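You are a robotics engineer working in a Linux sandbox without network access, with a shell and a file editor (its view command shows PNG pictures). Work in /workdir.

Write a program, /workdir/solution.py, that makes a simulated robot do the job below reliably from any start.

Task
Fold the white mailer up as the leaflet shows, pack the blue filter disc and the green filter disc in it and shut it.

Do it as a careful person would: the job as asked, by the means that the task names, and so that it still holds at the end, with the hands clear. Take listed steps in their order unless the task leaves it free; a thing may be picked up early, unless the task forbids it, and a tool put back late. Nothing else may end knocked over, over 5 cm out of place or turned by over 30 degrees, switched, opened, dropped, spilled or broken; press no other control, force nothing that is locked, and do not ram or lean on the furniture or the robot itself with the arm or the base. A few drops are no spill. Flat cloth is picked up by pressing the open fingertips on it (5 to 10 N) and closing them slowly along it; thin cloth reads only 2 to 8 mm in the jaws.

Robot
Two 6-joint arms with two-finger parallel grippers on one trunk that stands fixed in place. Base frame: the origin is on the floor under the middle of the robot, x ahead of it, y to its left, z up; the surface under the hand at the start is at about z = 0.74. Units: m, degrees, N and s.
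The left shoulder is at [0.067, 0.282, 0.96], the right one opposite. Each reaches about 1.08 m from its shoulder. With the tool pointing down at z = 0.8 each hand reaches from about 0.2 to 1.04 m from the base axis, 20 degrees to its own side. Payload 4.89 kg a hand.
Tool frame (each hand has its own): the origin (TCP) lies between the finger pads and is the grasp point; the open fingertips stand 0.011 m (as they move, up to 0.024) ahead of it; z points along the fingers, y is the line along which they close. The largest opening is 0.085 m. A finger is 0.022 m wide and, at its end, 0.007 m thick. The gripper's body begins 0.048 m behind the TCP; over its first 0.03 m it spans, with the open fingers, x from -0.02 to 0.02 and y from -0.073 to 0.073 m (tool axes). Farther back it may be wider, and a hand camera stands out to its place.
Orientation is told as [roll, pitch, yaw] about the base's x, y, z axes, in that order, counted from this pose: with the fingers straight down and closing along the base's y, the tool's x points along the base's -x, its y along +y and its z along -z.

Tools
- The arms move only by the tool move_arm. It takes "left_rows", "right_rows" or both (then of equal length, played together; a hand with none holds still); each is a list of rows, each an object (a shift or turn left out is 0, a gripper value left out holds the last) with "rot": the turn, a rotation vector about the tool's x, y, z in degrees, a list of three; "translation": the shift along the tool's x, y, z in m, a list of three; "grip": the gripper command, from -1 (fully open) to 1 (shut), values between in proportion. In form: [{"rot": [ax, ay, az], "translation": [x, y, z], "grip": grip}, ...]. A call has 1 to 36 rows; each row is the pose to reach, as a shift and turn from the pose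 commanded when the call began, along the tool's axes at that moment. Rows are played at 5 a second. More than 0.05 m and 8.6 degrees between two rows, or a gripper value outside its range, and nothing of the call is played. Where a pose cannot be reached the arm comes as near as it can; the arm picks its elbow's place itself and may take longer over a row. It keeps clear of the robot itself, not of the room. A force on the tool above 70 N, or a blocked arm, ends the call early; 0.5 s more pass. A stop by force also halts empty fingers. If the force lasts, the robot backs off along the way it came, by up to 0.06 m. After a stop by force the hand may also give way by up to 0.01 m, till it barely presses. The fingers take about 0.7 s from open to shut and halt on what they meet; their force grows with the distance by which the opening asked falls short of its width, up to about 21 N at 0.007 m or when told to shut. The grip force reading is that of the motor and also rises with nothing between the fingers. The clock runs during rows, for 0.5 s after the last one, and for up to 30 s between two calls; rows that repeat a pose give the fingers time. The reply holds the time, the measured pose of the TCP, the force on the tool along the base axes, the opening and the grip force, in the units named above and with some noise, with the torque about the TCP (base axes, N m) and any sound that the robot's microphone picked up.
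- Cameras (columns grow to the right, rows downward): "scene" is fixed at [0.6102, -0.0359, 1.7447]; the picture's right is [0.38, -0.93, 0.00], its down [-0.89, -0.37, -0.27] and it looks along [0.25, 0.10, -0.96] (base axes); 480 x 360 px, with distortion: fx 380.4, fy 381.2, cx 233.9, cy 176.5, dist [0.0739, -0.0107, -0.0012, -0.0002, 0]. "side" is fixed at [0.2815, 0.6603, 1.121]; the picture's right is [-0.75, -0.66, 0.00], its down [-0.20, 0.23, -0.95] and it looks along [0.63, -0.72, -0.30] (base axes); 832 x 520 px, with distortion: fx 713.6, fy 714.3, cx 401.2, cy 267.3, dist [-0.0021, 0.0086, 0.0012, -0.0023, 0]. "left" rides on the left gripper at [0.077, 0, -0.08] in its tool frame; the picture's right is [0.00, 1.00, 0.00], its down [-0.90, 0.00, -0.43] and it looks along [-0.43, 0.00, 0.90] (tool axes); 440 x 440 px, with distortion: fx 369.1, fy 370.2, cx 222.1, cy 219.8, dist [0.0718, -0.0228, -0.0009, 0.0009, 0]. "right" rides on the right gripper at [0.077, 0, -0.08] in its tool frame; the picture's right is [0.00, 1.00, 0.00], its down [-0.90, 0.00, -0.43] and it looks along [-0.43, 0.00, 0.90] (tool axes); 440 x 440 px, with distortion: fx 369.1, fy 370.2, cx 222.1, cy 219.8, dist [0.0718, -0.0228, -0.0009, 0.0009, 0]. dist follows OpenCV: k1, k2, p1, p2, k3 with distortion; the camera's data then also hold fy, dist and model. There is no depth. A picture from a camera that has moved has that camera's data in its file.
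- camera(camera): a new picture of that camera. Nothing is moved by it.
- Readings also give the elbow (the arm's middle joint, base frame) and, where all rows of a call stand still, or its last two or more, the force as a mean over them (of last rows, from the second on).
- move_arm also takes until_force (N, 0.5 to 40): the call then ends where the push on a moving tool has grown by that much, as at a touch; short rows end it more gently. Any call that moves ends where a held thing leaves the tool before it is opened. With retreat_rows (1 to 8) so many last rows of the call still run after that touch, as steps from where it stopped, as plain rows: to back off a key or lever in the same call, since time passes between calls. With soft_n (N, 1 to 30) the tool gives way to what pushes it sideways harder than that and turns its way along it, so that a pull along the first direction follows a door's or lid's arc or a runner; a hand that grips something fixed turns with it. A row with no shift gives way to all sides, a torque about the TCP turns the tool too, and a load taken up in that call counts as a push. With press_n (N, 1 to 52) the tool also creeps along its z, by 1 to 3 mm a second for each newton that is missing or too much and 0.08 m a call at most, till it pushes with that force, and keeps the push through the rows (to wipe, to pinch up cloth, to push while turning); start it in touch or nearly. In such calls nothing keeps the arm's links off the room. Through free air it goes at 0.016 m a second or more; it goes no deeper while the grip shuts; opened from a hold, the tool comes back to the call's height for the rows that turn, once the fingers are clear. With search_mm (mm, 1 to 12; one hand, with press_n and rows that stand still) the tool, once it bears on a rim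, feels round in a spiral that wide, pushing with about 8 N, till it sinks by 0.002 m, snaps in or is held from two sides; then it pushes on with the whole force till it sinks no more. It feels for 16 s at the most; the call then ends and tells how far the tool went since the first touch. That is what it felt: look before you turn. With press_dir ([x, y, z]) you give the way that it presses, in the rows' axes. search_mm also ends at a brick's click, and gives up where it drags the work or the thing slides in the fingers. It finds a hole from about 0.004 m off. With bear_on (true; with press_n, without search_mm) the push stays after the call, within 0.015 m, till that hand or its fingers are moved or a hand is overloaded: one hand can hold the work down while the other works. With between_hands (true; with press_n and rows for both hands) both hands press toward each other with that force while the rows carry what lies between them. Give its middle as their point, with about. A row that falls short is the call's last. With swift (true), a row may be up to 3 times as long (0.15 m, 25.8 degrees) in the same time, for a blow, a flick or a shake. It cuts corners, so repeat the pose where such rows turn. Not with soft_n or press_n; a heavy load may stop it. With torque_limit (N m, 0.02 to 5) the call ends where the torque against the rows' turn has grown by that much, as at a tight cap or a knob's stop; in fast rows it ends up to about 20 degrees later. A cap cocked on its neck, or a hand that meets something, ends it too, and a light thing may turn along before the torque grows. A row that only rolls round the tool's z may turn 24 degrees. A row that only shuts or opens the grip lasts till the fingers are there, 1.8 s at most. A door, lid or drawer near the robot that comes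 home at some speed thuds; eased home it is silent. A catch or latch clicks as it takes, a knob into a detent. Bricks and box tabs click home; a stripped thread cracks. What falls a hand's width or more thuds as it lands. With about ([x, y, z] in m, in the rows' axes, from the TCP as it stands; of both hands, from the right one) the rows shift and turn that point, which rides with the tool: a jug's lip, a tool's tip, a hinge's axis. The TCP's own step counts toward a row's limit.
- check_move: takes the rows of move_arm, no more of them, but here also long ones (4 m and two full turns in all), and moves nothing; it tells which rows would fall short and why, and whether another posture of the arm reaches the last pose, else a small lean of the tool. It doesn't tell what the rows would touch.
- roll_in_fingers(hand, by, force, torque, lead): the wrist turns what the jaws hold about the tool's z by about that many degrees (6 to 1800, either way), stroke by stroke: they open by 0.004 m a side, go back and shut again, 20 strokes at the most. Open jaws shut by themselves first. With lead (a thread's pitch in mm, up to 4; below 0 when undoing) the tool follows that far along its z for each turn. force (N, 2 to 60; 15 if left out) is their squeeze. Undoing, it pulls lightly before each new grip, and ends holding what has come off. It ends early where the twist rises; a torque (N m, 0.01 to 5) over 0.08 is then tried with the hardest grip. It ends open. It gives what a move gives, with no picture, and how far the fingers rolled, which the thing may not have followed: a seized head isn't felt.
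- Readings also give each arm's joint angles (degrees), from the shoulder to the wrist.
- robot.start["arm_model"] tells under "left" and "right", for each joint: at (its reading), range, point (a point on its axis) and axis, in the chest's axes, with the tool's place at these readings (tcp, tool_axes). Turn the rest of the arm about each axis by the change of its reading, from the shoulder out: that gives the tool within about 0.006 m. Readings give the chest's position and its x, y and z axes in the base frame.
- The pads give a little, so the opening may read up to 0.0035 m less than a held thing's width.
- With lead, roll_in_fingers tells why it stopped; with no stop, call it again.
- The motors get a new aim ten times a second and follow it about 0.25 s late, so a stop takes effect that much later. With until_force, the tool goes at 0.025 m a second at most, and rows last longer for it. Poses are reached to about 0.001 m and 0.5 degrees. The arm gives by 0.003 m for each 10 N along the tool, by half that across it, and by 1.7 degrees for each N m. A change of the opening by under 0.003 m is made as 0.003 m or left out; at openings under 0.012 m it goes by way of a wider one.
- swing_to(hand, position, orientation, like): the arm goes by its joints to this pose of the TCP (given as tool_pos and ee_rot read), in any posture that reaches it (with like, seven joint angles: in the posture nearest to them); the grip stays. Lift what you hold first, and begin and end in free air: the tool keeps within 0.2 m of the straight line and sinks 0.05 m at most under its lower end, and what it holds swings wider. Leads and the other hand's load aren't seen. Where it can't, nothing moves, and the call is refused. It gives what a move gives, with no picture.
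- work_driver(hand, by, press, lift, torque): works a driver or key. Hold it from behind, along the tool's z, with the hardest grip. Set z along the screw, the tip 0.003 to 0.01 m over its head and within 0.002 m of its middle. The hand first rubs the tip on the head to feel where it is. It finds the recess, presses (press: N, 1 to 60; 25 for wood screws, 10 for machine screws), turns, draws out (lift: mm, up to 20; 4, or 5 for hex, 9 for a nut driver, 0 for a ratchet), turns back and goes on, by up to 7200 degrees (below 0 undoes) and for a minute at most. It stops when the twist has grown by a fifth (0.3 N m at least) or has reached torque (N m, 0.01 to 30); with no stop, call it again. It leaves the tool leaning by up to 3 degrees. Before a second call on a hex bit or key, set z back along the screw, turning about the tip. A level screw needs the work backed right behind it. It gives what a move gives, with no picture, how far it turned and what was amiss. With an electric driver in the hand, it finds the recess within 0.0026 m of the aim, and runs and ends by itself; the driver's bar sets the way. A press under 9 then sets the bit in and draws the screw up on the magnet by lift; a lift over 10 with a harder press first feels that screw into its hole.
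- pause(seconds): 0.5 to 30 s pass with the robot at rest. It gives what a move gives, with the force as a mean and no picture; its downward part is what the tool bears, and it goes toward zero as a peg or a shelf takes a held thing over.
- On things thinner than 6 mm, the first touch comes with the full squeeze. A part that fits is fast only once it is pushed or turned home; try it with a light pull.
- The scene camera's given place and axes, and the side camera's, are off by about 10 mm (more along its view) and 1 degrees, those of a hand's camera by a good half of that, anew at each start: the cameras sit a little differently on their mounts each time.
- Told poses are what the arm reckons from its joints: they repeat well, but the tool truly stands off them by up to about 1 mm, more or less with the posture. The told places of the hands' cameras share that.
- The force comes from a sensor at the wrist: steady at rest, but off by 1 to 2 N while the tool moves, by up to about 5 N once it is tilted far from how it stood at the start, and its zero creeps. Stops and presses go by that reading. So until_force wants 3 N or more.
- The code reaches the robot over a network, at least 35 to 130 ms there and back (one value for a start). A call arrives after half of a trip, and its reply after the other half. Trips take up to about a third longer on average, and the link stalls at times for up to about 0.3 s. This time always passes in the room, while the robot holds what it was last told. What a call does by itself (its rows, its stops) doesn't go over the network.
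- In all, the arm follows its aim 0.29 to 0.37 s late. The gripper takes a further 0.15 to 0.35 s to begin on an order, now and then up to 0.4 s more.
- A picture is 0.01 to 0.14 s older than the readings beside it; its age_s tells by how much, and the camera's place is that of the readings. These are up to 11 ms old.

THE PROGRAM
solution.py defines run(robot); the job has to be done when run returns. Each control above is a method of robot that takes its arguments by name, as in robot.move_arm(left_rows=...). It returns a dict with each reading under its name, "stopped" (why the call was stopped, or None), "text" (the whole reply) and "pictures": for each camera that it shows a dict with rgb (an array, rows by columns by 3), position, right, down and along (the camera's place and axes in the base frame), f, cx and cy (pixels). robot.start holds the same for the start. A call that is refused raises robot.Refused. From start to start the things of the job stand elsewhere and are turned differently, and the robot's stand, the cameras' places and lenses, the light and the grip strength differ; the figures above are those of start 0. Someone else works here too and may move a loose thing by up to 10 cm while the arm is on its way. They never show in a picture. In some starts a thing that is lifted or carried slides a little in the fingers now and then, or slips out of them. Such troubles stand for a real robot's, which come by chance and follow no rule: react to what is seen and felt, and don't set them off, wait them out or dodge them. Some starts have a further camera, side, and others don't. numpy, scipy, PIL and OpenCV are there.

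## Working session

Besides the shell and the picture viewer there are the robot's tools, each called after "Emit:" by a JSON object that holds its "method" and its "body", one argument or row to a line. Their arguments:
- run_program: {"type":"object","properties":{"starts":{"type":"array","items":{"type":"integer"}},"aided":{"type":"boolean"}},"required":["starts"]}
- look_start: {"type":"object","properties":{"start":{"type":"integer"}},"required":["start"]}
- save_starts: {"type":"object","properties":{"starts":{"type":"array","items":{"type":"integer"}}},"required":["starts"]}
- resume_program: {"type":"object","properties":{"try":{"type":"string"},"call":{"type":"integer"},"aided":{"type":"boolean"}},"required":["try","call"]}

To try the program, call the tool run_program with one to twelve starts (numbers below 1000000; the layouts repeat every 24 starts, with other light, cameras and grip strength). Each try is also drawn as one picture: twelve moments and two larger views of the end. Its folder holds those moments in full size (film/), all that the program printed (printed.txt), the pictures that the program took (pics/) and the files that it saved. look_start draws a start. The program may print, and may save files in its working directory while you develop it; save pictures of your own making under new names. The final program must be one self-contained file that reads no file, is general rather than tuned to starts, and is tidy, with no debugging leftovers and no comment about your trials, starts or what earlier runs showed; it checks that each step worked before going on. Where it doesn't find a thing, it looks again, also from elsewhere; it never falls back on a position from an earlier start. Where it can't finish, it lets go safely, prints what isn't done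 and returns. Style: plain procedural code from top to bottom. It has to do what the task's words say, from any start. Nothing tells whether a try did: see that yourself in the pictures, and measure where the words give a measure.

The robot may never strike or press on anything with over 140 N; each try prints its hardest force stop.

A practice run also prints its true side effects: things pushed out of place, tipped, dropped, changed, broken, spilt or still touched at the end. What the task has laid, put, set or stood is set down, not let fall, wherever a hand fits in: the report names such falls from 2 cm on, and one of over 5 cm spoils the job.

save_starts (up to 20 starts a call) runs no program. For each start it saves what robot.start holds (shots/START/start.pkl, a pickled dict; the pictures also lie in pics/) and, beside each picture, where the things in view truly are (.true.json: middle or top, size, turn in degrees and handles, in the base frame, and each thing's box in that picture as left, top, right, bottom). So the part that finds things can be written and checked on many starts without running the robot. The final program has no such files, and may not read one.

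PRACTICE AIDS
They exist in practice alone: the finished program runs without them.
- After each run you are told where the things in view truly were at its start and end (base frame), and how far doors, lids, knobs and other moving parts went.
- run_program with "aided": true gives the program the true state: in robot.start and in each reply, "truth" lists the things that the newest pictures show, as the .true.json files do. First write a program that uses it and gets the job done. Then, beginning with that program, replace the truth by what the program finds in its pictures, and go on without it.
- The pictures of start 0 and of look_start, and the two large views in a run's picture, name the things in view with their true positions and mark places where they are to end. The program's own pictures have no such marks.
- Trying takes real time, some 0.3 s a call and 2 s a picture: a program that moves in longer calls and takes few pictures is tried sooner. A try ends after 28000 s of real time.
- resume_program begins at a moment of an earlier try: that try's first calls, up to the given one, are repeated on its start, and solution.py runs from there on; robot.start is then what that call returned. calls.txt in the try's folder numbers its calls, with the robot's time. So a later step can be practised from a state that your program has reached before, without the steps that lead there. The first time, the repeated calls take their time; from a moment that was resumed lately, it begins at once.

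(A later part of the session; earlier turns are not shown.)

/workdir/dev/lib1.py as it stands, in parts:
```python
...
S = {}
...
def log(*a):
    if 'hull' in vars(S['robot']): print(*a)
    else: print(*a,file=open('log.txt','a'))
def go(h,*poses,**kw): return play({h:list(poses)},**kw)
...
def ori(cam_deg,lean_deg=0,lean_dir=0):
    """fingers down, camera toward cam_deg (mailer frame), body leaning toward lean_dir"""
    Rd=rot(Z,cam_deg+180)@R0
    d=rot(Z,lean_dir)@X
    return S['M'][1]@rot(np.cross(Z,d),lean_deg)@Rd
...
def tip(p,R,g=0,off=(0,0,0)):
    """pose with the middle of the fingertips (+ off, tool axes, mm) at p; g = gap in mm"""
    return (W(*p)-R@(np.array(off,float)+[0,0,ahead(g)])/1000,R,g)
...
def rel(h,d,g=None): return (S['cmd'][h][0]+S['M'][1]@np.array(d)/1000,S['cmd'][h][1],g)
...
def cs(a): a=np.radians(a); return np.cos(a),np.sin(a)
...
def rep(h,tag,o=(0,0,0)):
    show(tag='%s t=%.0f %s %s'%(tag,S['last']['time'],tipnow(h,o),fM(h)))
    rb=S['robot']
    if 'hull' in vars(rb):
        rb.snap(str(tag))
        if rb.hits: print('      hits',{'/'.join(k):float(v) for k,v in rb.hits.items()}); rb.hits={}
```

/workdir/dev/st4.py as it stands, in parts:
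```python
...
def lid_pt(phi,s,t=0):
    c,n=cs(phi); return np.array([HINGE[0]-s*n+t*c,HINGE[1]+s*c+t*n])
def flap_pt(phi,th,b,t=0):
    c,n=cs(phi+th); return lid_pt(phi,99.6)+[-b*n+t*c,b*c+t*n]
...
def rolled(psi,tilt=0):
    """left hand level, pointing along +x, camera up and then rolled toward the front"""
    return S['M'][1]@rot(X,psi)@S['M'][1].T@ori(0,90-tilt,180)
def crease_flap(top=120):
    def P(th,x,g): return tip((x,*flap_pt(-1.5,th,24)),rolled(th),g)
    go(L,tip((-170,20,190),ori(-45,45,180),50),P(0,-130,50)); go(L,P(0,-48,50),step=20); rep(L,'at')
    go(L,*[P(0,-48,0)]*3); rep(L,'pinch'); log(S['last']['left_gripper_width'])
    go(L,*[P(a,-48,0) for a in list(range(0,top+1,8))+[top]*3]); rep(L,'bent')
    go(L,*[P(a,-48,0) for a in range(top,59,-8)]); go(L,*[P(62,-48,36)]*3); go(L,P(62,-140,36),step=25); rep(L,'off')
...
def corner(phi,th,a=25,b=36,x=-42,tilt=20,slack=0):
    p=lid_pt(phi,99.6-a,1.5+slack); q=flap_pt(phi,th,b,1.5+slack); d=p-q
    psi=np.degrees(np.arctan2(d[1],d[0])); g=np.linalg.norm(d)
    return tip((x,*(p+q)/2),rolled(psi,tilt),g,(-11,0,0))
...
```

```bash
cd /workdir/dev; cat st0.py; cat st1.py
```

```text
CENTROID=np.array([0,53.0])
PINS={'front':((134.0,-60.5),-45),'back':((134.0,60.5),45),'flap':((73.6,213.5),35)}
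PAIRS=[((s,'front'),(-s,k)) for s in (1,-1) for k in ('back','flap')]
SHOULDER={L:np.array([0.06,0.42]),Rr:np.array([0.06,-0.42])}
def set_frame(x,y,yaw): S['M']=(np.array([x,y,0.74]),rot(Z,yaw))
def get_frame():
    o,R=S['M']; return np.array([o[0],o[1],np.degrees(np.arctan2(R[1,0],R[0,0]))])
def world(): set_frame(0,0,0)
def wrap(a): return (a+180)%360-180
def pin(h,corner,out=0,z=None):
    s,kind=corner; (x,y),face=PINS[kind]; face=face if s>0 else 180-face; c,n=cs(face); k=1 if h==L else -1
    if z is None: z=-0.3-np.clip((S['edge']-W(s*x+out*c,y+out*n,0)[0])*1000-16,0,5)
    return tip((s*x+out*c,y+out*n,z),ori(face+90*k,6,face),85,(0,42.5*k,0))
def reach(h,pose): return np.linalg.norm((pose[0]-0.242*pose[1][:,2])[:2]-SHOULDER[h])
def centroid(f): return f[:2]+rot(Z,f[2])[:2,:2]@CENTROID/1000
def with_centroid(c,yaw): return np.array([*(c-rot(Z,yaw)[:2,:2]@CENTROID/1000),yaw])
def stroke_path(now,goal,turn):
    mid=np.array([S['edge']+0.135,goal[1]]); c0=centroid(now); last=abs(wrap(goal[2]-now[2]-turn))<0.01
    if last and abs(turn)<20: mid=centroid(goal)+[abs(turn)*0.002,0]
    n=int(max(abs(turn)/5,np.linalg.norm(mid-c0)/0.015))+1
    path=[with_centroid(c0+(mid-c0)*min(1,1.5*i/n if abs(turn)>=20 else i/n),now[2]+turn*i/n) for i in range(n+1)]
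    if last: path.append(np.array([goal[0],goal[1],now[2]+turn]))
    return path
def plan_stroke(now,goal):
    need=wrap(goal[2]-now[2]); best=None
    for pair in PAIRS:
        set_frame(*now); pair=sorted(pair,key=lambda c:-pin(L,c)[0][1])
        for part in np.linspace(1,0,19):
            path=stroke_path(now,goal,need*part); bad=0; spare=1
            for i,f in enumerate(path):
                set_frame(*f); a,b=[pin(h,c,20 if i==0 else 6) for h,c in zip((L,Rr),pair)]
                spare=min(spare,0.915-max(reach(L,a),reach(Rr,b)),a[0][1]-b[0][1]-0.13,min(a[0][0],b[0][0])-S['edge']+0.05)
            score=part+10*min(spare,0.004)+30*min(spare,0)
            if best is None or score>best[0]: best=(score,pair,path,spare)
            if spare>0.004: break
    set_frame(*now); return best[1:]
def cage(pair,path):
    set_frame(*path[0]); hands=dict(zip((L,Rr),pair))
    play({h:[pin(h,c,24,90)] for h,c in hands.items()})
    play({h:[pin(h,c,24,10),pin(h,c,24)] for h,c in hands.items()},step=25)
    rows={h:[pin(h,c,16),pin(h,c,9),pin(h,c,4),pin(h,c)] for h,c in hands.items()}
    for f in path[1:]+[path[-1]]*2:
        set_frame(*f)
        for h,c in hands.items(): rows[h].append(pin(h,c))
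    play(rows,step=16); rep(L,'caged'); log('   ',fM(L),fM(Rr))
    play({h:[pin(h,c,5),pin(h,c,8,25),pin(h,c,12,90)] for h,c in hands.items()})
def find_edge(h,y,guess):
    world(); R=ori(180,20,180); o=(-11,0,0); x=guess*1000-35
    go(h,tip((x,y,120),R,0,o),tip((x,y,-12),R,0,o))
    for k in range(4):
        r=go(h,tip((x+120,y,-12),R,0,o),step=5,until_force=6); f=fM(h); log('edge',h,tipnow(h,o),f,r['time'])
        go(h,rel(h,(4,0,0)),rel(h,(4,0,0))); e=tipnow(h,o)[0]; log('  push',e,fM(h))
        if f[0]-fM(h)[0]>4: break
    go(h,rel(h,(-20,0,0)),rel(h,(-20,0,160)))
    return e/1000
def lay_square(locate):
    goal=np.array([S['edge']+0.028,0.07,-90])
    for k in range(6):
        now=locate()
        if k and np.all(np.abs([*(now-goal)[:2],wrap(now[2]-goal[2])])<[.004,.01,1.5]): break
        pair,path,spare=plan_stroke(now,goal); log('stroke',pair,now*[1000,1000,1],path[-1]*[1000,1000,1],round(spare,3))
        cage(pair,path)
def HAND(s): return L if s<0 else Rr
def mo(s,cam,lean=0,d=0):
    """orientation written for the left side (s=-1), mirrored for the right"""
    return ori(cam,lean,d) if s<0 else ori(180-cam,lean,180-d)
def mp(s,x,y,z): return (-s*x,y,z)
def edge_y(x):
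    """y of the table's edge in the mailer's frame at this x"""
    o,R=S['M']; return ((S['edge']-o[0])*1000-R[0,0]*x)/R[0,1]
def lift(h,dz=40,g=None): go(h,rel(h,(0,0,dz),g),step=25)
def raise_walls():
    Rh=ori(-90); R=ori(-90,70,180)
    play({Rr:[tip((25,-82,90),Rh),tip((25,-82,10),Rh)],L:[tip((-120,238,110),R),tip((-105,238,45),R)]})
    go(Rr,tip((25,-80,-13),Rh),step=6); rep(Rr,'seesaw')
    go(L,tip((-45,238,42),R),step=20); rep(L,'under')
    go(Rr,tip((25,-82,14),Rh),step=5); rep(Rr,'let')
    go(Rr,tip((25,-70,30),Rh),tip((25,-5,30),Rh),step=25); go(Rr,tip((25,-5,5),Rh),step=6); bear(Rr,30,6); rep(Rr,'hold')
    go(L,*[tip(back(a,187,-45,13),R) for a in range(20,91,10)],step=35); rep(L,'80')
    go(L,*[tip(back(a,187,-45,13),R) for a in range(80,29,-10)],tip((-130,200,110),R),step=40); rep(L,'off')
    R=ori(-110,42,-110)
    go(L,tip((-150,60,170),ori(-90,30,180)),tip((-110,-120,110),R),tip((-50,-138,30),R),tip((-50,-138,-15),R),tip((-50,-108,-28),R)); rep(L,'under')
    go(L,*[tip(front(a,46,-50,13),R) for a in range(0,100,10)],step=15); rep(L,90)
    go(L,*[tip(front(a,46,-50,13),R) for a in (70,50,35)],tip((-70,-130,60),R),tip((-110,-110,130),R),step=30); rep(L,'off')
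    lift(Rr)
def press_to(h,pose,most=58):
    go(h,pose,step=5)
    for k in range(3):
        rep(h,'press'); short=pose[0]-measured(h)[0]; f=np.linalg.norm(force(h))
        if np.linalg.norm(short)<0.0015 or f>most-4: break
        short*=min(1.3,(most-f)/3500/np.linalg.norm(short))
        go(h,(S['cmd'][h][0]+short,pose[1],None),here(h)[:0]+(S['cmd'][h][0]+short,pose[1],None),step=3)
    rep(h,'pressed')
def hold_side(s,n=35):
    h=HAND(s); R=mo(s,180,15,180)
    go(h,tip(mp(s,-165,0,110),R),tip(mp(s,-165,5,30),R)); go(h,tip(mp(s,-165,5,7),R),step=10); bear(h,n,7); rep(h,'hold')
def crease_back(top=160):
    R=ori(-90,70,180)
    go(L,tip((-150,60,170),ori(-90,30,180)),tip((-140,215,120),R),tip(back(22,187,-110,13),R),tip(back(22,187,-45,13),R)); rep(L,'under')
    go(L,*[tip(back(a,187,-45,13),R) for a in range(30,131,10)],step=35); rep(L,'130')
    R=ori(-120,40,150)
    go(L,tip(back(128,150,-45,13),ori(-100,60,165)),tip(back(126,100,-45,13),R),tip(back(124,54,-30,11),R),step=15); rep(L,'slid')
    R=ori(-120,25,150)
    go(L,*[tip((-30,y,z),R) for y,z in ((22,47),(14,42),(7,35))],step=6); press_to(L,tip((-30,2,19),R))
    R=ori(-120,45,150)
    go(L,*[tip(back(a,r,x,14),R) for a,r,x in((140,48,-40),(115,48,-50),(90,50,-70),(70,70,-110))],tip((-170,110,110),R),step=25); rep(L,'off')
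def crease_front(top=164):
    R=ori(-90,45,-90); x=45
    go(L,tip((-170,20,150),ori(-90,20,180)),tip((-90,-140,110),R),tip((x,-130,50),R),tip(front(30,54,x,14),R)); rep(L,'under')
    go(L,*[tip(front(a,r,x,t),R) for a,r,t in ((50,55,14),(70,55,13),(90,54,12),(110,53,11),(122,52,10))],step=12); rep(L,120)
    go(L,*[tip(front(a,51,x),R,0,(11,0,0)) for a in (130,140,150)],step=8); press_to(L,tip(front(top,51,x),R,0,(11,0,0)))
    go(L,*[tip(front(a,46,x,14),R) for a in (140,115,90,75)],tip((-60,-120,100),R),step=25); rep(L,'off')
def hold_front(s):
    h=HAND(s); R=mo(s,180,15,180)
    go(h,tip(mp(s,-62,-56,120),R,45),tip(mp(s,-45,-54,80),R,45),tip(mp(s,-42,-52,32),R,45),step=30)
    go(h,*[tip(mp(s,-42,-51.5,32),R,g) for g in (30,15,0)]); go(h,rel(h,(0,0,-2.5))); rep(h,'grip')
def free_front(s):
    h=HAND(s); go(h,*[here(h,40)]*2); go(h,rel(h,(s*15,0,90)),step=30)
def ear(s,k):
    """k=1 back ear, -1 front ear"""
    h=HAND(s); R=mo(s,-90,55,180)
    def P(x,y,z=11): return tip(mp(s,x,k*y,z),R)
    go(h,P(-160,110,110),P(-130,112,50),P(-104,104,14)); rep(h,'behind')
    go(h,P(-104,85),P(-107,65),P(-107,45),P(-100,29),P(-86,21),P(-70,19),P(-57,23),P(-50,29),P(-49,32),P(-49,32),P(-49,32),step=10); rep(h,'160')
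    go(h,P(-52,24),P(-72,16),P(-92,14,14),P(-125,14,40),P(-160,10,90),step=25); rep(h,'off')
def side(a,r,t=1.5):
    c,s=cs(a); return (-83.2-r*c-t*s,1.5+r*s-t*c)
def side_wall(s):
    h=HAND(s); e=min(edge_y(s*190),edge_y(s*265)); G=72
    def P(x,y,z,lean,g=G):   # inner finger's pad at x,z
        R=mo(s,-90,lean,-90); d=R.T@S['M'][1]@np.array([-s,0,0])
        return tip(mp(s,x,y,z),R,g,(0,np.sign(d[1])*g/2,0))
    y=e-4-11*np.cos(np.radians(55))
    go(h,P(-195,-100,70,55),P(-195,-90,-22,55),P(-195,y,-24,55)); rep(h,'under')
    go(h,P(-195,y,14,55),P(-192,-25,22,55),step=10); rep(h,'up')
    go(h,*[P(side(a,108,9)[0],-25,side(a,108,9)[1],55) for a in range(30,91,10)],step=20); rep(h,90)
    go(h,P(-72,-20,108,48),P(-55,-14,100,40),step=10); rep(h,'45')
    go(h,P(-46,-10,86,35),P(-44,-8,72,28),step=10); rep(h,'90')
    go(h,P(-43,-5,55,22),step=8); rep(h,'120')
    go(h,P(-43,0,36,15),step=8); rep(h,'140')
    R=mo(s,-90,15,-90)
    def H(z,g): return tip(mp(s,-84.7+max(g,9.6)/2,0,z),R,g)
    go(h,tip(mp(s,-75,0,28),R,50),H(21,36),H(21,36),H(21,36),step=10); rep(h,'hem')
    go(h,*[H(z,g) for z,g in ((21,28),(22,22),(24,16),(26,8),(28,0),(30,0),(32,0),(34,0))]); rep(h,'shut')
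    go(h,H(20,0),H(14,0),H(14,0),step=3); rep(h,'drag'); log(S['last'][h+'_gripper_width'])
    go(h,measured(h)+(0,)); rep(h,'eased')
def let_go(s):
    h=HAND(s); R=mo(s,-90,15,-90)
    go(h,*[here(h,40)]*3); go(h,tip(mp(s,-80,-22,100),R,40),step=20); rep(h,'off')
def push_in(s,d=45):
    h=HAND(s); go(h,rel(h,(0,d,1)),step=10); o,R=S['M']; S['M']=(o+R@[0,d/1000,0],R)
def hold_base(s,n=35):
    h=HAND(s); R=mo(s,180,14,205)
    go(h,tip(mp(s,-50,-16,120),R,0),tip(mp(s,-32,-3,55),R,0),tip(mp(s,-25,0,22),R,0)); go(h,tip(mp(s,-22,1,7),R,0),step=10); bear(h,n,7); rep(h,'hold')
def free_base(s):
    h=HAND(s); R=mo(s,180,14,205); lift(h,22)
    go(h,tip(mp(s,-32,-3,55),R,0),tip(mp(s,-50,-16,120),R,0),tip(mp(s,-180,-25,130),R,0))
def straddle(s,n=30):
    h=HAND(s); R=mo(s,-90,8,-90)
    go(h,tip(mp(s,-80,-18,100),R,36),tip(mp(s,-80,-6,22),R,36),step=30); go(h,tip(mp(s,-80,-4,8),R,36),step=10); bear(h,n,7); rep(h,'straddle')
def unstraddle(s):
    h=HAND(s); R=mo(s,-90,8,-90); lift(h,22); go(h,tip(mp(s,-80,-18,100),R,36),tip(mp(s,-150,-25,130),R,0))
def square(s):
    h=HAND(s); R=mo(s,-90,55,180)
    def P(x,y,z): return tip(mp(s,x,y,z),R)
    go(h,P(-150,100,80),P(-110,95,45),P(-66,85,42),P(-66,72,42)); go(h,P(-66,62,42),step=5); rep(h,'sqb')
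    go(h,P(-66,85,42),P(-130,90,60),P(-170,0,90),P(-130,-90,60),P(-66,-85,48),P(-66,-72,48)); go(h,P(-66,-62,48),step=5); rep(h,'sqf')
    go(h,P(-66,-85,48),P(-130,-90,60)); rep(h,'off')
```

```bash
cd /workdir/dev; cat st4.py; cat e8.py; cat t7.py; cat t8.py; cat r5.py
```

```text
HINGE=(53.0,64.5)
def lid_pt(phi,s,t=0):
    c,n=cs(phi); return np.array([HINGE[0]-s*n+t*c,HINGE[1]+s*c+t*n])
def flap_pt(phi,th,b,t=0):
    c,n=cs(phi+th); return lid_pt(phi,99.6)+[-b*n+t*c,b*c+t*n]
def hold_top(s,n=22):
    h=HAND(s); R=mo(s,180,29,180)
    go(h,tip(mp(s,-150,-15,130),R,0),tip(mp(s,-90,-5,80),R,0)); go(h,tip(mp(s,-88,-5,69),R,0),step=6); bear(h,n,6); rep(h,'top')
def free_top(s):
    h=HAND(s); lift(h,25); go(h,rel(h,(s*50,0,30)))
def rolled(psi,tilt=0):
    """left hand level, pointing along +x, camera up and then rolled toward the front"""
    return S['M'][1]@rot(X,psi)@S['M'][1].T@ori(0,90-tilt,180)
def crease_flap(top=120):
    def P(th,x,g): return tip((x,*flap_pt(-1.5,th,24)),rolled(th),g)
    go(L,tip((-170,20,190),ori(-45,45,180),50),P(0,-130,50)); go(L,P(0,-48,50),step=20); rep(L,'at')
    go(L,*[P(0,-48,0)]*3); rep(L,'pinch'); log(S['last']['left_gripper_width'])
    go(L,*[P(a,-48,0) for a in list(range(0,top+1,8))+[top]*3]); rep(L,'bent')
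    go(L,*[P(a,-48,0) for a in range(top,59,-8)]); go(L,*[P(62,-48,36)]*3); go(L,P(62,-140,36),step=25); rep(L,'off')
def crease_wing(s):
    h=HAND(s); R=mo(s,0,80,180); d=np.sign((R.T@S['M'][1]@Y)[1])
    def P(x,y,g=64,z=116): return tip(mp(s,x,y,z),R,g,(0,-d*g/2,0))
    go(h,tip(mp(s,-180,40,150),mo(s,-45,50,180),64),P(-170,85),P(-112,80)); rep(h,'behind')
    go(h,P(-112,45),P(-106,25),P(-92,14),step=10); rep(h,'60')
    go(h,P(-72,12),P(-54,18),P(-43,24),step=10); rep(h,'135')
    go(h,P(-43,26,40),P(-43,32,28),P(-43,39,19),*[P(-43,45,11)]*5); rep(h,'hem'); log(S['last'][h+'_gripper_width'])
    go(h,P(-43,34,30),P(-46,22,50),P(-60,14),P(-80,12),P(-140,12),step=12); rep(h,'off')
def corner(phi,th,a=25,b=36,x=-42,tilt=20,slack=0):
    p=lid_pt(phi,99.6-a,1.5+slack); q=flap_pt(phi,th,b,1.5+slack); d=p-q
    psi=np.degrees(np.arctan2(d[1],d[0])); g=np.linalg.norm(d)
    return tip((x,*(p+q)/2),rolled(psi,tilt),g,(-11,0,0))
def shut_lid():
    go(L,corner(0,50,x=-140,slack=10)); go(L,corner(0,50,slack=10),step=25); rep(L,'round')
    go(L,*[corner(0,t) for t in (60,70,80,90,100,108,114,114,114)],step=8); rep(L,'folded')
    for f in (10,20,30,40,50,57,62,67):
        go(L,corner(f,114),step=8); rep(L,f)
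    for f,a,b,th in ((70,28,32,95),(75,30,30,80)):
        go(L,corner(f,th,a,b),step=8); rep(L,f)
    R=S['cmd'][L][1]; d=np.sign((R.T@S['M'][1]@Y)[1])
    for f,psi,tilt in ((78,20,30),(82,10,45),(86,0,55),(89,0,55),(92,0,55)):
        go(L,tip((-42,*lid_pt(f,75,1.5)),rolled(psi,tilt),70,(-11,d*35,0)),step=8); rep(L,f)
    go(L,rel(L,(0,0,30)),step=8); go(L,rel(L,(-50,0,50))); rep(L,'off')
def locate():
    frame_from_truth(truth()); f=get_frame(); log('at',f*[1000,1000,1]); return f
def away(h):
    s=1 if h==L else -1; M=S['M']; p,R=S['cmd'][h]; world()
    go(h,(np.array([p[0],p[1],max(p[2],0.88)]),R,None),(np.array([S['edge']+.02,0.05+s*0.28,0.95]),rpy(0,0,0),0)); S['M']=M
STEPS=[lambda:(raise_walls(),locate()),
 lambda:(hold_side(1),crease_back(),locate()),
 lambda:(crease_front(),lift(Rr),away(L),locate()),
 lambda:(hold_base(1),ear(-1,1),ear(-1,-1),free_base(1),locate()),
 lambda:(hold_base(-1),ear(1,1),ear(1,-1),free_base(-1),locate()),
 lambda:(straddle(-1),square(1),side_wall(1),unstraddle(-1),locate()),
 lambda:(straddle(1),side_wall(-1),locate(),show(tag='end'))]
def run(robot):
    begin(robot); T=TT(robot.start)
    S['edge']=find_edge(L,330,0.6)
    lay_square(locate)
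    for i,f in enumerate(STEPS): log('STEP',i,S['last']['time']); f()
import sys,mujoco,pickle,os; from sim import Robot
for f in ('lib1','st1','st0','e8'): exec(open(f+'.py').read())
a,b=int(sys.argv[1]),int(sys.argv[2])
if a==0: rb=Robot(mu_pad=.55,o=(.648,.07),discs=((.95,.45),(.95,-.45))); begin(rb); S['edge']=.62; frame_from_truth(TT())
else: S.update(pickle.load(open(f'/tmp/s{a}.pkl','rb'))); rb=S['robot']
rb.view=eval(sys.argv[3]) if len(sys.argv)>3 else (-30,25); rb.frames=[]
for i in range(a,b):
    STEPS[i](); F=rb.frames; rb.frames=[]; pickle.dump(S,open(f'/tmp/s{i+1}.pkl','wb')); rb.frames=F
rb.film(n=12)
import sys,mujoco,pickle,os; from sim import Robot
for f in ('lib1','st1','st0','st4'): exec(open(f+'.py').read())
rb=Robot(mu_pad=.55,o=(.693,.07),discs=((.95,.45),(.95,-.45)))
A=dict(back_wall=88.5,front_wall=88.5)
for s in ('left','right'):
    for n in ('front_ear','back_ear','outer_wall','wall_top','inner_wall'): A[s+'_'+n]=90
rb.locked={'left':0,'right':0}; rb.preset(**A)
begin(rb); S['edge']=.62; frame_from_truth(TT())
import re
_show=show
def show(T=None,tag=''):
    T=T or TT(); m=T['mailer']; print(tag,'|',inM(m['centre']),m['yaw'],m['tilt'],' '.join('%s=%.0f'%(short(n),T[n]['now']) for n in ('back wall','front wall','lid','tuck flap','left lid wing','right lid wing')))
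rb.view=eval(sys.argv[1]) if len(sys.argv)>1 else (-30,25)
hold_top(-1); crease_wing(1); free_top(-1); hold_top(1); crease_flap(); crease_wing(-1); shut_lid()
rb.film(n=16)
def run(robot):
    begin(robot); T=truth(); frame_from_truth(T); S['edge']=.6206; S['gap'][L]=36; S['gap'][Rr]=72; h=Rr; s=1
    R=mo(s,-90,15,-90)
    def H(z,g): 
        r=go(h,tip(mp(s,-85+g/2,0,z),R,g)); T=TT(); log(z,g,tipnow(h),fM(h),[round(T['right '+n]['now']) for n in ('outer wall','wall top','inner wall') if 'right '+n in T],r['right_gripper_width'],r['right_grasp_force'])
    go(h,tip(mp(s,-75,0,30),R,50))
    for z,g in ((22,36),(22,30),(24,24),(27,19),(30,14),(32,8),(29,8),(26,8),(23,8),(19,8),(15,8)): H(z,g)
    go(h,*[tip(mp(s,-80,0,16),R,40)]*3); rep(h,'open'); go(h,tip(mp(s,-80,-20,100),R,40),step=15); rep(h,'off')
    print(' '.join(open('log.txt').read().split(' ')).replace('LBE=90 LFE=93 ','')[-3400:])
```

```bash
cd /workdir; ls; ls runs | tail -12; ls runs/026_start4 runs/026_start4/film | head -40; cat dev/v.sh; cat dev/mont.py; cat dev/kin.py; cat dev/rect.py; cat shots/4/pics/*scene*.true.json | head -c 3500
```

```text
dev
m1.py
m2.py
pics
runs
shots
solution.py
start0
017_start4
018_start4
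019_start4
020_start22
020_start4
021_start22
021_start4
022_start4
023_start4
024_start4
025_start4
026_start4
runs/026_start4:
calls.txt
film
film.png
log.txt
pics
printed.txt
solution.py

runs/026_start4/film:
00_164s.png
01_173s.png
02_173s.png
03_183s.png
04_183s.png
05_194s.png
06_194s.png
07_199s.png
08_199s.png
09_211s.png
10_211s.png
11_221s.png
#!/bin/bash
# v.sh pattern cols scale [n]  -> montage of the latest run
d=$(ls -d /workdir/runs/* | tail -1)
python3 /workdir/dev/mont.py /workdir/pics/a.png $2 $3 $(ls $d/pics/*$1*.png | grep -v /000_ | tail -n ${4:-12})
import sys,glob
from PIL import Image, ImageDraw
out=sys.argv[1]; cols=int(sys.argv[2]); sc=float(sys.argv[3]); fs=sys.argv[4:]
ims=[Image.open(f).convert('RGB') for f in fs]
w=int(max(i.width for i in ims)*sc); h=int(max(i.height for i in ims)*sc)
M=Image.new('RGB',(w*cols,h*((len(ims)+cols-1)//cols)))
for k,(f,i) in enumerate(zip(fs,ims)):
    i=i.resize((int(i.width*sc),int(i.height*sc)),Image.LANCZOS); ImageDraw.Draw(i).text((4,4),f.split('/')[-1],fill=(255,0,0))
    M.paste(i,(w*(k%cols),h*(k//cols)))
M.save(out)
import pickle,numpy as np
from scipy.spatial.transform import Rotation as Rot
from scipy.optimize import least_squares
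AM=pickle.load(open('/workdir/shots/0/start.pkl','rb'))['arm_model']
IDX=[0,1,3,4,5,6]
def fk(h,q):
    m=AM[h]; R=np.eye(3); t=np.zeros(3); pts=[]
    for k,i in enumerate(IDX):
        a=np.array(m['axis'][i]); p=np.array(m['point'][i]); pts.append(R@p+t+[0,0,0.96])
        Q=Rot.from_rotvec(a/np.linalg.norm(a)*(q[k]-m['at'][i]),degrees=True).as_matrix()
        t=t+R@(p-Q@p); R=R@Q
    return R@np.array(m['tcp'])+t+[0,0,0.96], R@np.array(m['tool_axes']).T, np.array(pts)
def home(h): return np.array([AM[h]['at'][i] for i in IDX])
def ik(h,p,R,q0=None):
    if q0 is None: q0=home(h)
    rg=np.array([AM[h]['range'][i] for i in IDX]); rg[5]=[-400,400]
    def f(q):
        a,B,_=fk(h,q); return np.concatenate([(a-p)*1000,Rot.from_matrix(B.T@R).as_rotvec()*300])
    r=least_squares(f,np.clip(q0,rg[:,0]+1e-3,rg[:,1]-1e-3),bounds=(rg[:,0],rg[:,1]))
    return r.x,np.linalg.norm(r.fun)
if __name__=='__main__':
    exec(open('lib0.py').read())
    for h in ('left','right'):
        print(h,AM[h]['point'])
    for cx in (0.66,0.755):
      S['M']=(np.array([cx,0.04,0.74]),rot(Z,-90)); print('cx',cx)
      for name,h,pose in [
        ('wing out','left',tip(-137,172,0,ori(180))),('wing top','left',tip(-88,213,0,ori(180))),('tuck','left',tip(-50,281,0,ori(180))),
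        ('back push 30','left',tip(-50,63,55,ori(180,30,90))),('back push side','left',tip(-50,75,50,ori(-30,55,150))),('back push side2','left',tip(-50,75,50,ori(-90,55,150))),
        ('L side 60','left',tip(-110,70,30,ori(-90,60,180))),('R side 60','right',tip(110,70,30,ori(-90,60,0))),
        ('R side 60 up','right',tip(110,70,30,ori(180,60,0))),('R side 80 wing','right',tip(110,60,120,ori(-90,80,0))),('R side 80 wing up','right',tip(110,60,120,ori(180,80,0))),
        ('R hold','right',tip(40,0,3,ori(-90,30,0))),('R inner','right',tip(222,0,3,ori(-90,0,0))),('R hold far left','right',tip(-40,0,3,ori(-90,0,0))),
        ]:
        q,e=ik(h,*pose[:2]); pts=fk(h,q)[2]
        print(f'  {name:18s} err {e:5.1f}',np.round(q),'w1',np.round(pts[3],2),'w2',np.round(pts[5],2))
def _R(a,t):
    K=np.array([[0,-a[2],a[1]],[a[2],0,-a[0]],[-a[1],a[0],0]]); return np.eye(3)+np.sin(t)*K+(1-np.cos(t))*K@K
def fkj(h,q):
    m=AM[h]; R=np.eye(3); t=np.zeros(3); pts=[]; ax=[]
    for k,i in enumerate(IDX):
        a=np.array(m['axis'][i]); a=a/np.linalg.norm(a); p=np.array(m['point'][i]); pts.append(R@p+t+[0,0,0.96]); ax.append(R@a)
        Q=_R(a,np.radians(q[k]-m['at'][i])); t=t+R@(p-Q@p); R=R@Q
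    P=R@np.array(m['tcp'])+t+[0,0,0.96]; pts=np.array(pts); ax=np.array(ax)
    return P,R@np.array(m['tool_axes']).T,pts,np.vstack([np.cross(ax,P-pts).T,ax.T*0.3])
def track(h,q,p,R):
    for _ in range(12):
        P,B,pts,J=fkj(h,q); e=np.concatenate([p-P,Rot.from_matrix(R@B.T).as_rotvec()*0.3])
        if np.linalg.norm(e)<2e-4: break
        q=q+np.degrees(np.clip(np.linalg.solve(J.T@J+1e-5*np.eye(6),J.T@e),-.3,.3))
    return q,np.linalg.norm(e),pts,P,B
def spheres(pts,P,B):
    out=[]
    for a,b,r in ((pts[2],pts[3],.045),(pts[3],pts[4],.05),(pts[4],pts[4]*0+P-B[:,2]*.242,.05),(P-B[:,2]*.27,P-B[:,2]*.13,.045)):
        out+=[(*(a+(b-a)*u),r) for u in np.linspace(0,1,7)]
    return np.array(out)
import pickle,numpy as np,cv2
def project(pic,P):
    d=P-pic['position']; z=d@pic['along']; x=d@pic['right']/z; y=d@pic['down']/z
    k1,k2,p1,p2,k3=pic['dist']; r2=x*x+y*y; f=1+k1*r2+k2*r2**2+k3*r2**3
    return np.stack([pic['f']*(x*f+2*p1*x*y+p2*(r2+2*x*x))+pic['cx'],pic['fy']*(y*f+p1*(r2+2*y*y)+2*p2*x*y)+pic['cy']],-1)
if __name__=='__main__':
    out,(o,R)=pickle.load(open('runs/011_start4/views.pkl','rb'))
    sc=2
    xs=np.arange(-240,240,1/sc); ys=np.arange(300,-140,-1/sc)
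    G=np.stack(np.meshgrid(xs,ys),-1); P=o+np.concatenate([G,np.full(G.shape[:2]+(1,),3.0)],-1)/1000@R.T
    ims=[]
    for p in out:
        print(R.T@(p['position']-o),R.T@p['along'])
        uv=project(p,P).astype(np.float32); im=cv2.remap(p['rgb'],uv[...,0],uv[...,1],cv2.INTER_CUBIC)
        ims.append(im)
    M=np.vstack([np.hstack(ims[:4]),np.hstack(ims[4:]+[ims[0]*0])])
    cv2.imwrite('pics/a.png',cv2.resize(M,None,fx=.4,fy=.4,interpolation=cv2.INTER_AREA)[...,::-1])
{"time_s": 0.0, "things": [{"name": "white mailer", "centre": [0.731, 0.006, 0.741], "size": [0.166, 0.103, 0.003], "yaw": -87.0, "tilt": 0, "foot_top_z": [0.74, 0.743], "box": [191, 192, 264, 257]}, {"name": "blue filter disc", "centre": [0.762, 0.321, 0.749], "size": [0.055, 0.055, 0.018], "yaw": 98.0, "tilt": 0, "foot_top_z": [0.74, 0.758], "box": [140, 141, 160, 159]}, {"name": "white mailer inside", "top": [0.735, 0.006, 0.743], "size": [0.122, 0.076], "yaw": -87.0}, {"name": "green filter disc", "centre": [0.957, -0.314, 0.749], "size": [0.055, 0.055, 0.018], "yaw": -62.0, "tilt": 0, "foot_top_z": [0.74, 0.758], "box": [366, 220, 386, 234]}, {"name": "white mailer left inner wall", "centre": [0.722, 0.19, 0.741], "handles": [[0.721, 0.213, 0.741]], "moves": "turns", "axis": [1.0, 0.05, 0.0], "pivot": [0.724, 0.159, 0.741], "now": -0.0, "shut_open": [90.0, 0.0], "box": [156, 169, 194, 206]}, {"name": "white mailer left wall top", "centre": [0.724, 0.156, 0.741], "moves": "turns", "axis": [1.0, 0.05, 0.0], "pivot": [0.724, 0.152, 0.741], "now": -0.0, "shut_open": [90.0, 0.0], "box": [172, 180, 195, 207]}, {"name": "white mailer left front ear", "centre": [0.645, 0.105, 0.741], "handles": [[0.648, 0.122, 0.741]], "moves": "turns", "axis": [1.0, 0.05, 0.0], "pivot": [0.644, 0.082, 0.741], "now": -0.0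, "shut_open": [90.0, 0.0], "box": [167, 213, 191, 239]}, {"name": "white mailer left outer wall", "centre": [0.726, 0.121, 0.741], "moves": "turns", "axis": [1.0, 0.05, 0.0], "pivot": [0.727, 0.089, 0.741], "now": -0.0, "shut_open": [90.0, 0.0], "box": [172, 180, 214, 220]}, {"name": "white mailer left back ear", "centre": [0.808, 0.113, 0.741], "handles": [[0.803, 0.129, 0.741]], "moves": "turns", "axis": [1.0, 0.05, 0.0], "pivot": [0.811, 0.09, 0.741], "now": 0.0, "shut_open": [90.0, 0.0], "box": [203, 172, 228, 191]}, {"name": "white mailer right inner wall", "centre": [0.74, -0.177, 0.741], "handles": [[0.742, -0.201, 0.741]], "moves": "turns", "axis": [-1.0, -0.05, 0.0], "pivot": [0.739, -0.147, 0.741], "now": -0.0, "shut_open": [90.0, 0.0], "box": [265, 242, 305, 286]}, {"name": "white mailer right wall top", "centre": [0.739, -0.143, 0.741], "moves": "turns", "axis": [-1.0, -0.05, 0.0], "pivot": [0.739, -0.14, 0.741], "now": -0.0, "shut_open": [90.0, 0.0], "box": [262, 240, 285, 273]}, {"name": "white mailer front wall", "centre": [0.649, 0.002, 0.741], "moves": "turns", "axis": [-0.05, 1.0, 0.0], "pivot": [0.68, 0.004, 0.741], "now": 0.0, "shut_open": [90.0, 0.0], "box": [177, 221, 240, 277]}, {"name": "white mailer right front ear", "centre": [0.655, -0.1, 0.741], "handles": [[0.66, -0.117, 0.741]], "moves": "turns", "axis": [-1.0, -0.05, 0.0], "pivot": [0.652, -0.078, 0.741], "now": -0.0, "shut_open": [90.0, 0.0], "box": [227, 257, 253, 282]}, {"name": "white mailer right outer wall", "centre": [0.737, -0.109, 0.741], "moves": "turns", "axis": [-1.0, -0.05, 0.0], "pivot": [0.735, -0.077, 0.741], "now": -0.0, "shut_open": [90.0, 0.0], "box": [241, 225, 284, 272]}, {"name": "white mailer left lid wing", "centre": [0.891, 0.109, 0.741], "handles": [[0.899, 0.133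, 0.741]], "moves": "turns", "axis": [1.0, 0.05, 0.0], "pivot": [0.89, 0.086, 0.741], "now": 0.0, "shut_open": [90.0, 0.0], "box": [225, 149, 249, 176]}, {"name": "white mailer back wall", "centre": [0.814, 0.01, 0.741], "moves": "turns", "axis": [0.05, -1.0, 0.0], "pivot": [0.783, 0.009, 0.741], "now": -0.0, "shut_open": [90.0, 0.0], "box": [215, 176, 276, 224]}]}
```

View /workdir/start0/pics/000_scene.png

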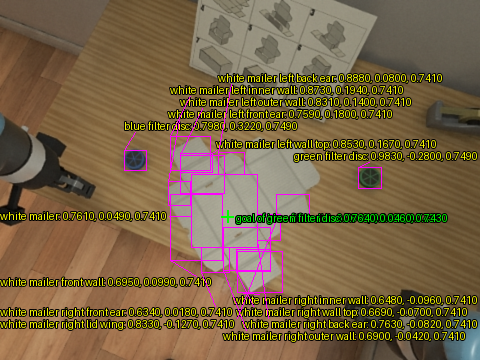

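```bash
cd /workdir/dev; python3 - <<'E'
s=open('st4.py').read()
i=s.index('def corner('); s=s[:i]
s=s.replace('''def crease_flap(top=120):
    def P(th,x,g): return tip((x,*flap_pt(-1.5,th,24)),rolled(th),g)
    go(L,tip((-170,20,190),ori(-45,45,180),50),P(0,-130,50)); go(L,P(0,-48,50),step=20); rep(L,'at')
    go(L,*[P(0,-48,0)]*3); rep(L,'pinch'); log(S['last']['left_gripper_width'])
    go(L,*[P(a,-48,0) for a in list(range(0,top+1,8))+[top]*3]); rep(L,'bent')
    go(L,*[P(a,-48,0) for a in range(top,59,-8)]); go(L,*[P(62,-48,36)]*3); go(L,P(62,-140,36),step=25); rep(L,'off')
''','''def crease_flap(top=128):
    def P(th,x,g): return tip((x,*flap_pt(-1.5,th,24-(x+40)*0.3)),rolled(th,28),g)
    go(L,tip((-170,20,210),ori(-45,45,180),50),P(0,-130,50)); go(L,P(0,-40,50),step=20); rep(L,'at')
    go(L,*[P(0,-40,6)]*2); rep(L,'pinch'); log(S['last']['left_gripper_width'])
    go(L,*[P(a,-40,6) for a in list(range(0,top+1,8))+[top]*3]); rep(L,'bent')
    go(L,*[P(a,-40,6) for a in range(top,63,-8)]); go(L,*[P(64,-40,36)]*2); go(L,P(64,-130,36),step=25); rep(L,'off')
''')
s+='''def corner(phi,th,b,lean,x=-10):
    """one fingertip on the lid, the other on the flap"""
    q=flap_pt(phi,th,b,1.5); u=np.array(cs(lean)); n=np.array(cs(phi))
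    g=(lid_pt(phi,0,1.5)-q)@n/(u@n)
    return tip((x,*(q+u*g/2)),ori(180,lean,-90),g)
def on_lid(phi,s,g=70,x=-10,lean=0):
    p=lid_pt(phi,s,1.5)-np.array(cs(lean))*g/2
    return tip((x,*p),ori(180,lean,-90),g)
def shut_lid():
    R=ori(180)
    go(L,tip((-130,20,240),ori(180,20,180),52),tip((-10,38,230),R,52)); go(L,tip((-10,38,185),R,52),step=15); rep(L,'over')
    go(L,tip((-10,38,165),R,52),tip((-10,34,152),R,48),step=7); rep(L,'down')
    for f,th,l in ((8,112,0),(16,118,0),(24,120,0),(32,120,4),(40,120,11),(48,120,18),(55,120,24),(60,120,27),(65,118,30)):
        go(L,corner(f,th,36,l),step=8); rep(L,f)
    go(L,on_lid(67,64,50,lean=15),on_lid(68,66,66),step=8); rep(L,'rel')
    for f in (74,80,85,89,92):
        go(L,on_lid(f,70,66),step=8); rep(L,f)
    go(L,rel(L,(0,0,30)),step=8); go(L,rel(L,(-50,0,50))); rep(L,'off')
'''
open('st4.py','w').write(s)
E
time python3 t8.py "(-35,20)"
```

```text
top t=6 [-90.   -5.1  62. ] [-2.  -0.7 21.2] | [ 0.1 -0.   1.6] -90.0 0 BW=88 FW=88 L=0 TF=-0 LLW=-0 RLW=-0
      hits {'left_lid_wing/leftcpla': 0.1}
behind t=10 [112. 112. 116.] [-0. -0. -0.] | [ 0.7 -0.2  1.6] -90.0 0 BW=88 FW=88 L=0 TF=-0 LLW=-0 RLW=-0
      hits {'right/WALL': -0.45, 'right/JOINT5': 10.0}
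60 t=12 [ 93.   46.1 116.1] [2.4 0.7 0.1] | [ 2.2 -2.9  2.5] -91.8 1 BW=91 FW=88 L=2 TF=-0 LLW=-8 RLW=62
      hits {'right/JOINT5': 10.0, 'left_lid_wing/leftcpla': 0.9, 'left_lid_wing/leftdrva': 1.7}
135 t=14 [ 42.6  55.9 116. ] [ 1.5 -0.5  0.3] | [ 2.4 -2.6  1.6] -91.6 0 BW=85 FW=88 L=-3 TF=-0 LLW=-2 RLW=134
      hits {'right/JOINT5': 11.0, 'left_lid_wing/leftdrva': 0.7}
hem t=16 [ 43.   50.6 115.9] [ 1.6 -0.4 -0.3] | [ 3.3 -2.8  1.6] -91.6 0 BW=86 FW=88 L=2 TF=-0 LLW=-2 RLW=166
      hits {'right/JOINT5': 11.0}
0.011783857917737485
off t=18 [139.4  44.1 116. ] [ 0. -0.  0.] | [ 3.7 -2.9  1.6] -91.5 0 BW=83 FW=88 L=-1 TF=-0 LLW=-2 RLW=91
      hits {'right/JOINT5': 11.0, 'right/WALL': -0.45}
top t=27 [90.1 -4.9 64.2] [ 2.2  0.3 21.1] | [ 3.9 -2.8  1.6] -91.5 0 BW=83 FW=88 L=-1 TF=-0 LLW=-2 RLW=91
      hits {'right/JOINT5': 11.0, 'right/WALL': -0.44}
at t=34 [-40.   56.2 188.1] [ 0. -0. -0.] | [-2.3 11.   1.6] -100.5 0 BW=83 FW=88 L=1 TF=0 LLW=-2 RLW=91
pinch t=34 [-40.   56.2 188.1] [-0.  0.  0.] | [-2.8 11.1  1.6] -100.6 0 BW=83 FW=88 L=1 TF=0 LLW=-2 RLW=91
0.005975338433161476
bent t=39 [-40.   36.3 149.8] [ 0.  0. -0.] | [-3.4 11.3  1.6] -100.5 0 BW=83 FW=88 L=1 TF=0 LLW=-2 RLW=91
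      hits {'left/LOW': -0.046, 'left/JOINT4': 282.0}
off t=43 [-130.    10.4  187.6] [-0. -0.  0.] | [-5.2 11.7  1.6] -100.6 0 BW=83 FW=88 L=1 TF=0 LLW=-1 RLW=91
      hits {'left/JOINT4': 269.0, 'left/LOW': 0.02}
behind t=46 [-112.  112.  116.] [ 0. -0. -0.] | [-5.2 11.7  1.6] -100.6 0 BW=83 FW=88 L=1 TF=0 LLW=-1 RLW=91
60 t=48 [-92.  46. 116.] [-0.   0.1  0. ] | [-6.2  3.3  1.6] -95.8 0 BW=85 FW=88 L=1 TF=0 LLW=1 RLW=91
135 t=50 [-43.7  56.1 116.1] [-1.7  0.5  0.4] | [-5.7  3.9  1.7] -96.4 0 BW=87 FW=88 L=2 TF=0 LLW=4 RLW=91
      hits {'left_lid_wing/leftinnb': 1.4, 'leftpalm/left_lid_wing': 2.2}
hem t=52 [-42.3  50.4 115.8] [-0. -0.  0.] | [-6.3 -2.4  1.7] -92.5 0 BW=89 FW=88 L=2 TF=0 LLW=2 RLW=91
      hits {'leftpalm/left_lid_wing': 2.4, 'left_lid_wing/leftinnb': 1.5}
0.011025882155376521
off t=55 [-140.   44.  116.] [-0.  0.  0.] | [-6.3 -2.4  1.6] -92.5 0 BW=89 FW=88 L=2 TF=0 LLW=2 RLW=91
over t=61 [-10.  38. 185.] [ 0.  0. -0.] | [-6.3 -2.4  1.6] -92.5 0 BW=89 FW=88 L=2 TF=0 LLW=2 RLW=91
      hits {'left/JOINT6': 287.0}
down t=63 [-10.  34. 152.] [-0. -0. -0.] | [-6.3 -2.4  1.6] -92.5 0 BW=89 FW=88 L=2 TF=0 LLW=2 RLW=91
      hits {'left/JOINT6': 287.0}
8 t=64 [-10.   25.2 146.5] [-0.   0.2  0.1] | [-6.5 -3.2  1.6] -92.2 0 BW=92 FW=88 L=2 TF=0 LLW=2 RLW=91
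      hits {'left/JOINT6': 287.0, 'tuck_flap/leftinna': 0.2}
16 t=64 [-10.   16.3 136.3] [-0.   0.2  0.1] | [ -7.2 -11.6   1.6] -90.1 0 BW=92 FW=88 L=3 TF=0 LLW=2 RLW=91
      hits {'left/JOINT6': 287.0}
24 t=65 [-10.1   8.5 130.7] [-0.6  0.1  8.8] | [ -7.2 -15.4   1.6] -89.9 0 BW=92 FW=88 L=6 TF=-4 LLW=2 RLW=91
      hits {'left/JOINT6': 287.0, 'leftpalm/tuck_flap': 5.4}
32 t=66 [-10.    0.6 124.2] [-0.2 -1.2 12.6] | [ -7.2 -15.4   1.5] -89.9 0 BW=85 FW=88 L=27 TF=-18 LLW=2 RLW=91
      hits {'left/JOINT6': 288.0, 'leftpalm/tuck_flap': 17.5}
40 t=67 [-10.   -6.4 114.8] [-0.2 -1.   9.3] | [ -7.1 -15.3   3.3] -89.9 2 BW=83 FW=88 L=42 TF=-24 LLW=2 RLW=91
      hits {'left/JOINT6': 289.0, 'leftpalm/tuck_flap': 9.2}
48 t=68 [-10.  -12.2 104.8] [-0.1 -1.2  6.5] | [ -7.1 -15.1   5.1] -89.9 4 BW=83 FW=88 L=54 TF=-20 LLW=1 RLW=91
      hits {'left/JOINT6': 289.0, 'leftpalm/tuck_flap': 4.9}
55 t=68 [-10.  -15.5  93.7] [-0.1 -1.1  6.3] | [ -7.1 -14.9   6.6] -89.9 6 BW=83 FW=88 L=65 TF=-17 LLW=1 RLW=91
      hits {'left/JOINT6': 289.0, 'leftpalm/tuck_flap': 3.7, 'tuck_flap/leftinnb': 1.0}
60 t=69 [-10.  -17.   87.4] [-0.1 -0.9  6.5] | [ -7.1 -14.7   7.8] -89.9 7 BW=83 FW=88 L=72 TF=-20 LLW=1 RLW=91
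      hits {'left/JOINT6': 289.0, 'tuck_flap/leftinnb': 1.9}
65 t=70 [-10.  -19.   80.9] [-0.1 -0.8  6.4] | [ -7.1 -14.5   8.7] -89.9 8 BW=83 FW=88 L=78 TF=-22 LLW=1 RLW=91
      hits {'left/JOINT6': 289.0, 'tuck_flap/leftinnb': 1.8}
rel t=71 [-10.  -40.   90.8] [-0.1 -1.3  6. ] | [ -7.1 -15.1   3.4] -89.9 2 BW=83 FW=87 L=74 TF=-46 LLW=1 RLW=91
      hits {'left/JOINT6': 288.0, 'tuck_flap/leftinnb': 2.5}
74 t=72 [-10.  -46.7  85.1] [-0.1  0.2  5.5] | [ -7.1 -15.1   1.6] -89.9 0 BW=84 FW=87 L=76 TF=-52 LLW=-1 RLW=91
      hits {'left/JOINT6': 289.0, 'tuck_flap/leftinnb': 2.5}
80 t=72 [-10.  -48.8  78.7] [-0.  -0.3  6.8] | [ -7.1 -15.1   1.6] -89.9 0 BW=84 FW=87 L=83 TF=-56 LLW=-12 RLW=91
      hits {'left/JOINT6': 289.0, 'tuck_flap/leftinnb': 2.3}
85 t=73 [-10.  -49.9  72.3] [ 0.  -1.5  7.2] | [ -7.1 -15.1   1.6] -89.9 0 BW=84 FW=87 L=89 TF=-60 LLW=-22 RLW=91
      hits {'left/JOINT6': 289.0, 'tuck_flap/leftinnb': 3.4}
89 t=73 [-10.  -50.1  67. ] [-0.  -1.9  6.7] | [ -7.2 -14.9   1.6] -90.0 0 BW=84 FW=87 L=94 TF=-62 LLW=-30 RLW=91
      hits {'left/JOINT6': 289.0, 'tuck_flap/leftinnb': 3.0}
92 t=74 [-10.  -50.2  65.4] [-0.1 -2.7 11.4] | [ -7.2 -14.6   1.6] -90.0 0 BW=84 FW=87 L=96 TF=-62 LLW=-34 RLW=91
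      hits {'left/JOINT6': 289.0, 'tuck_flap/leftinnb': 4.4}
off t=76 [-60.  -49.5 140.9] [-0.  0.  0.] | [-7.4 -6.6  1.7] -90.1 0 BW=89 FW=87 L=50 TF=-26 LLW=-9 RLW=91
      hits {'left/JOINT6': 285.0, 'tuck_flap/leftinnb': 4.0}
real	0m9.918s
user	0m9.873s
sys	0m0.128s
```

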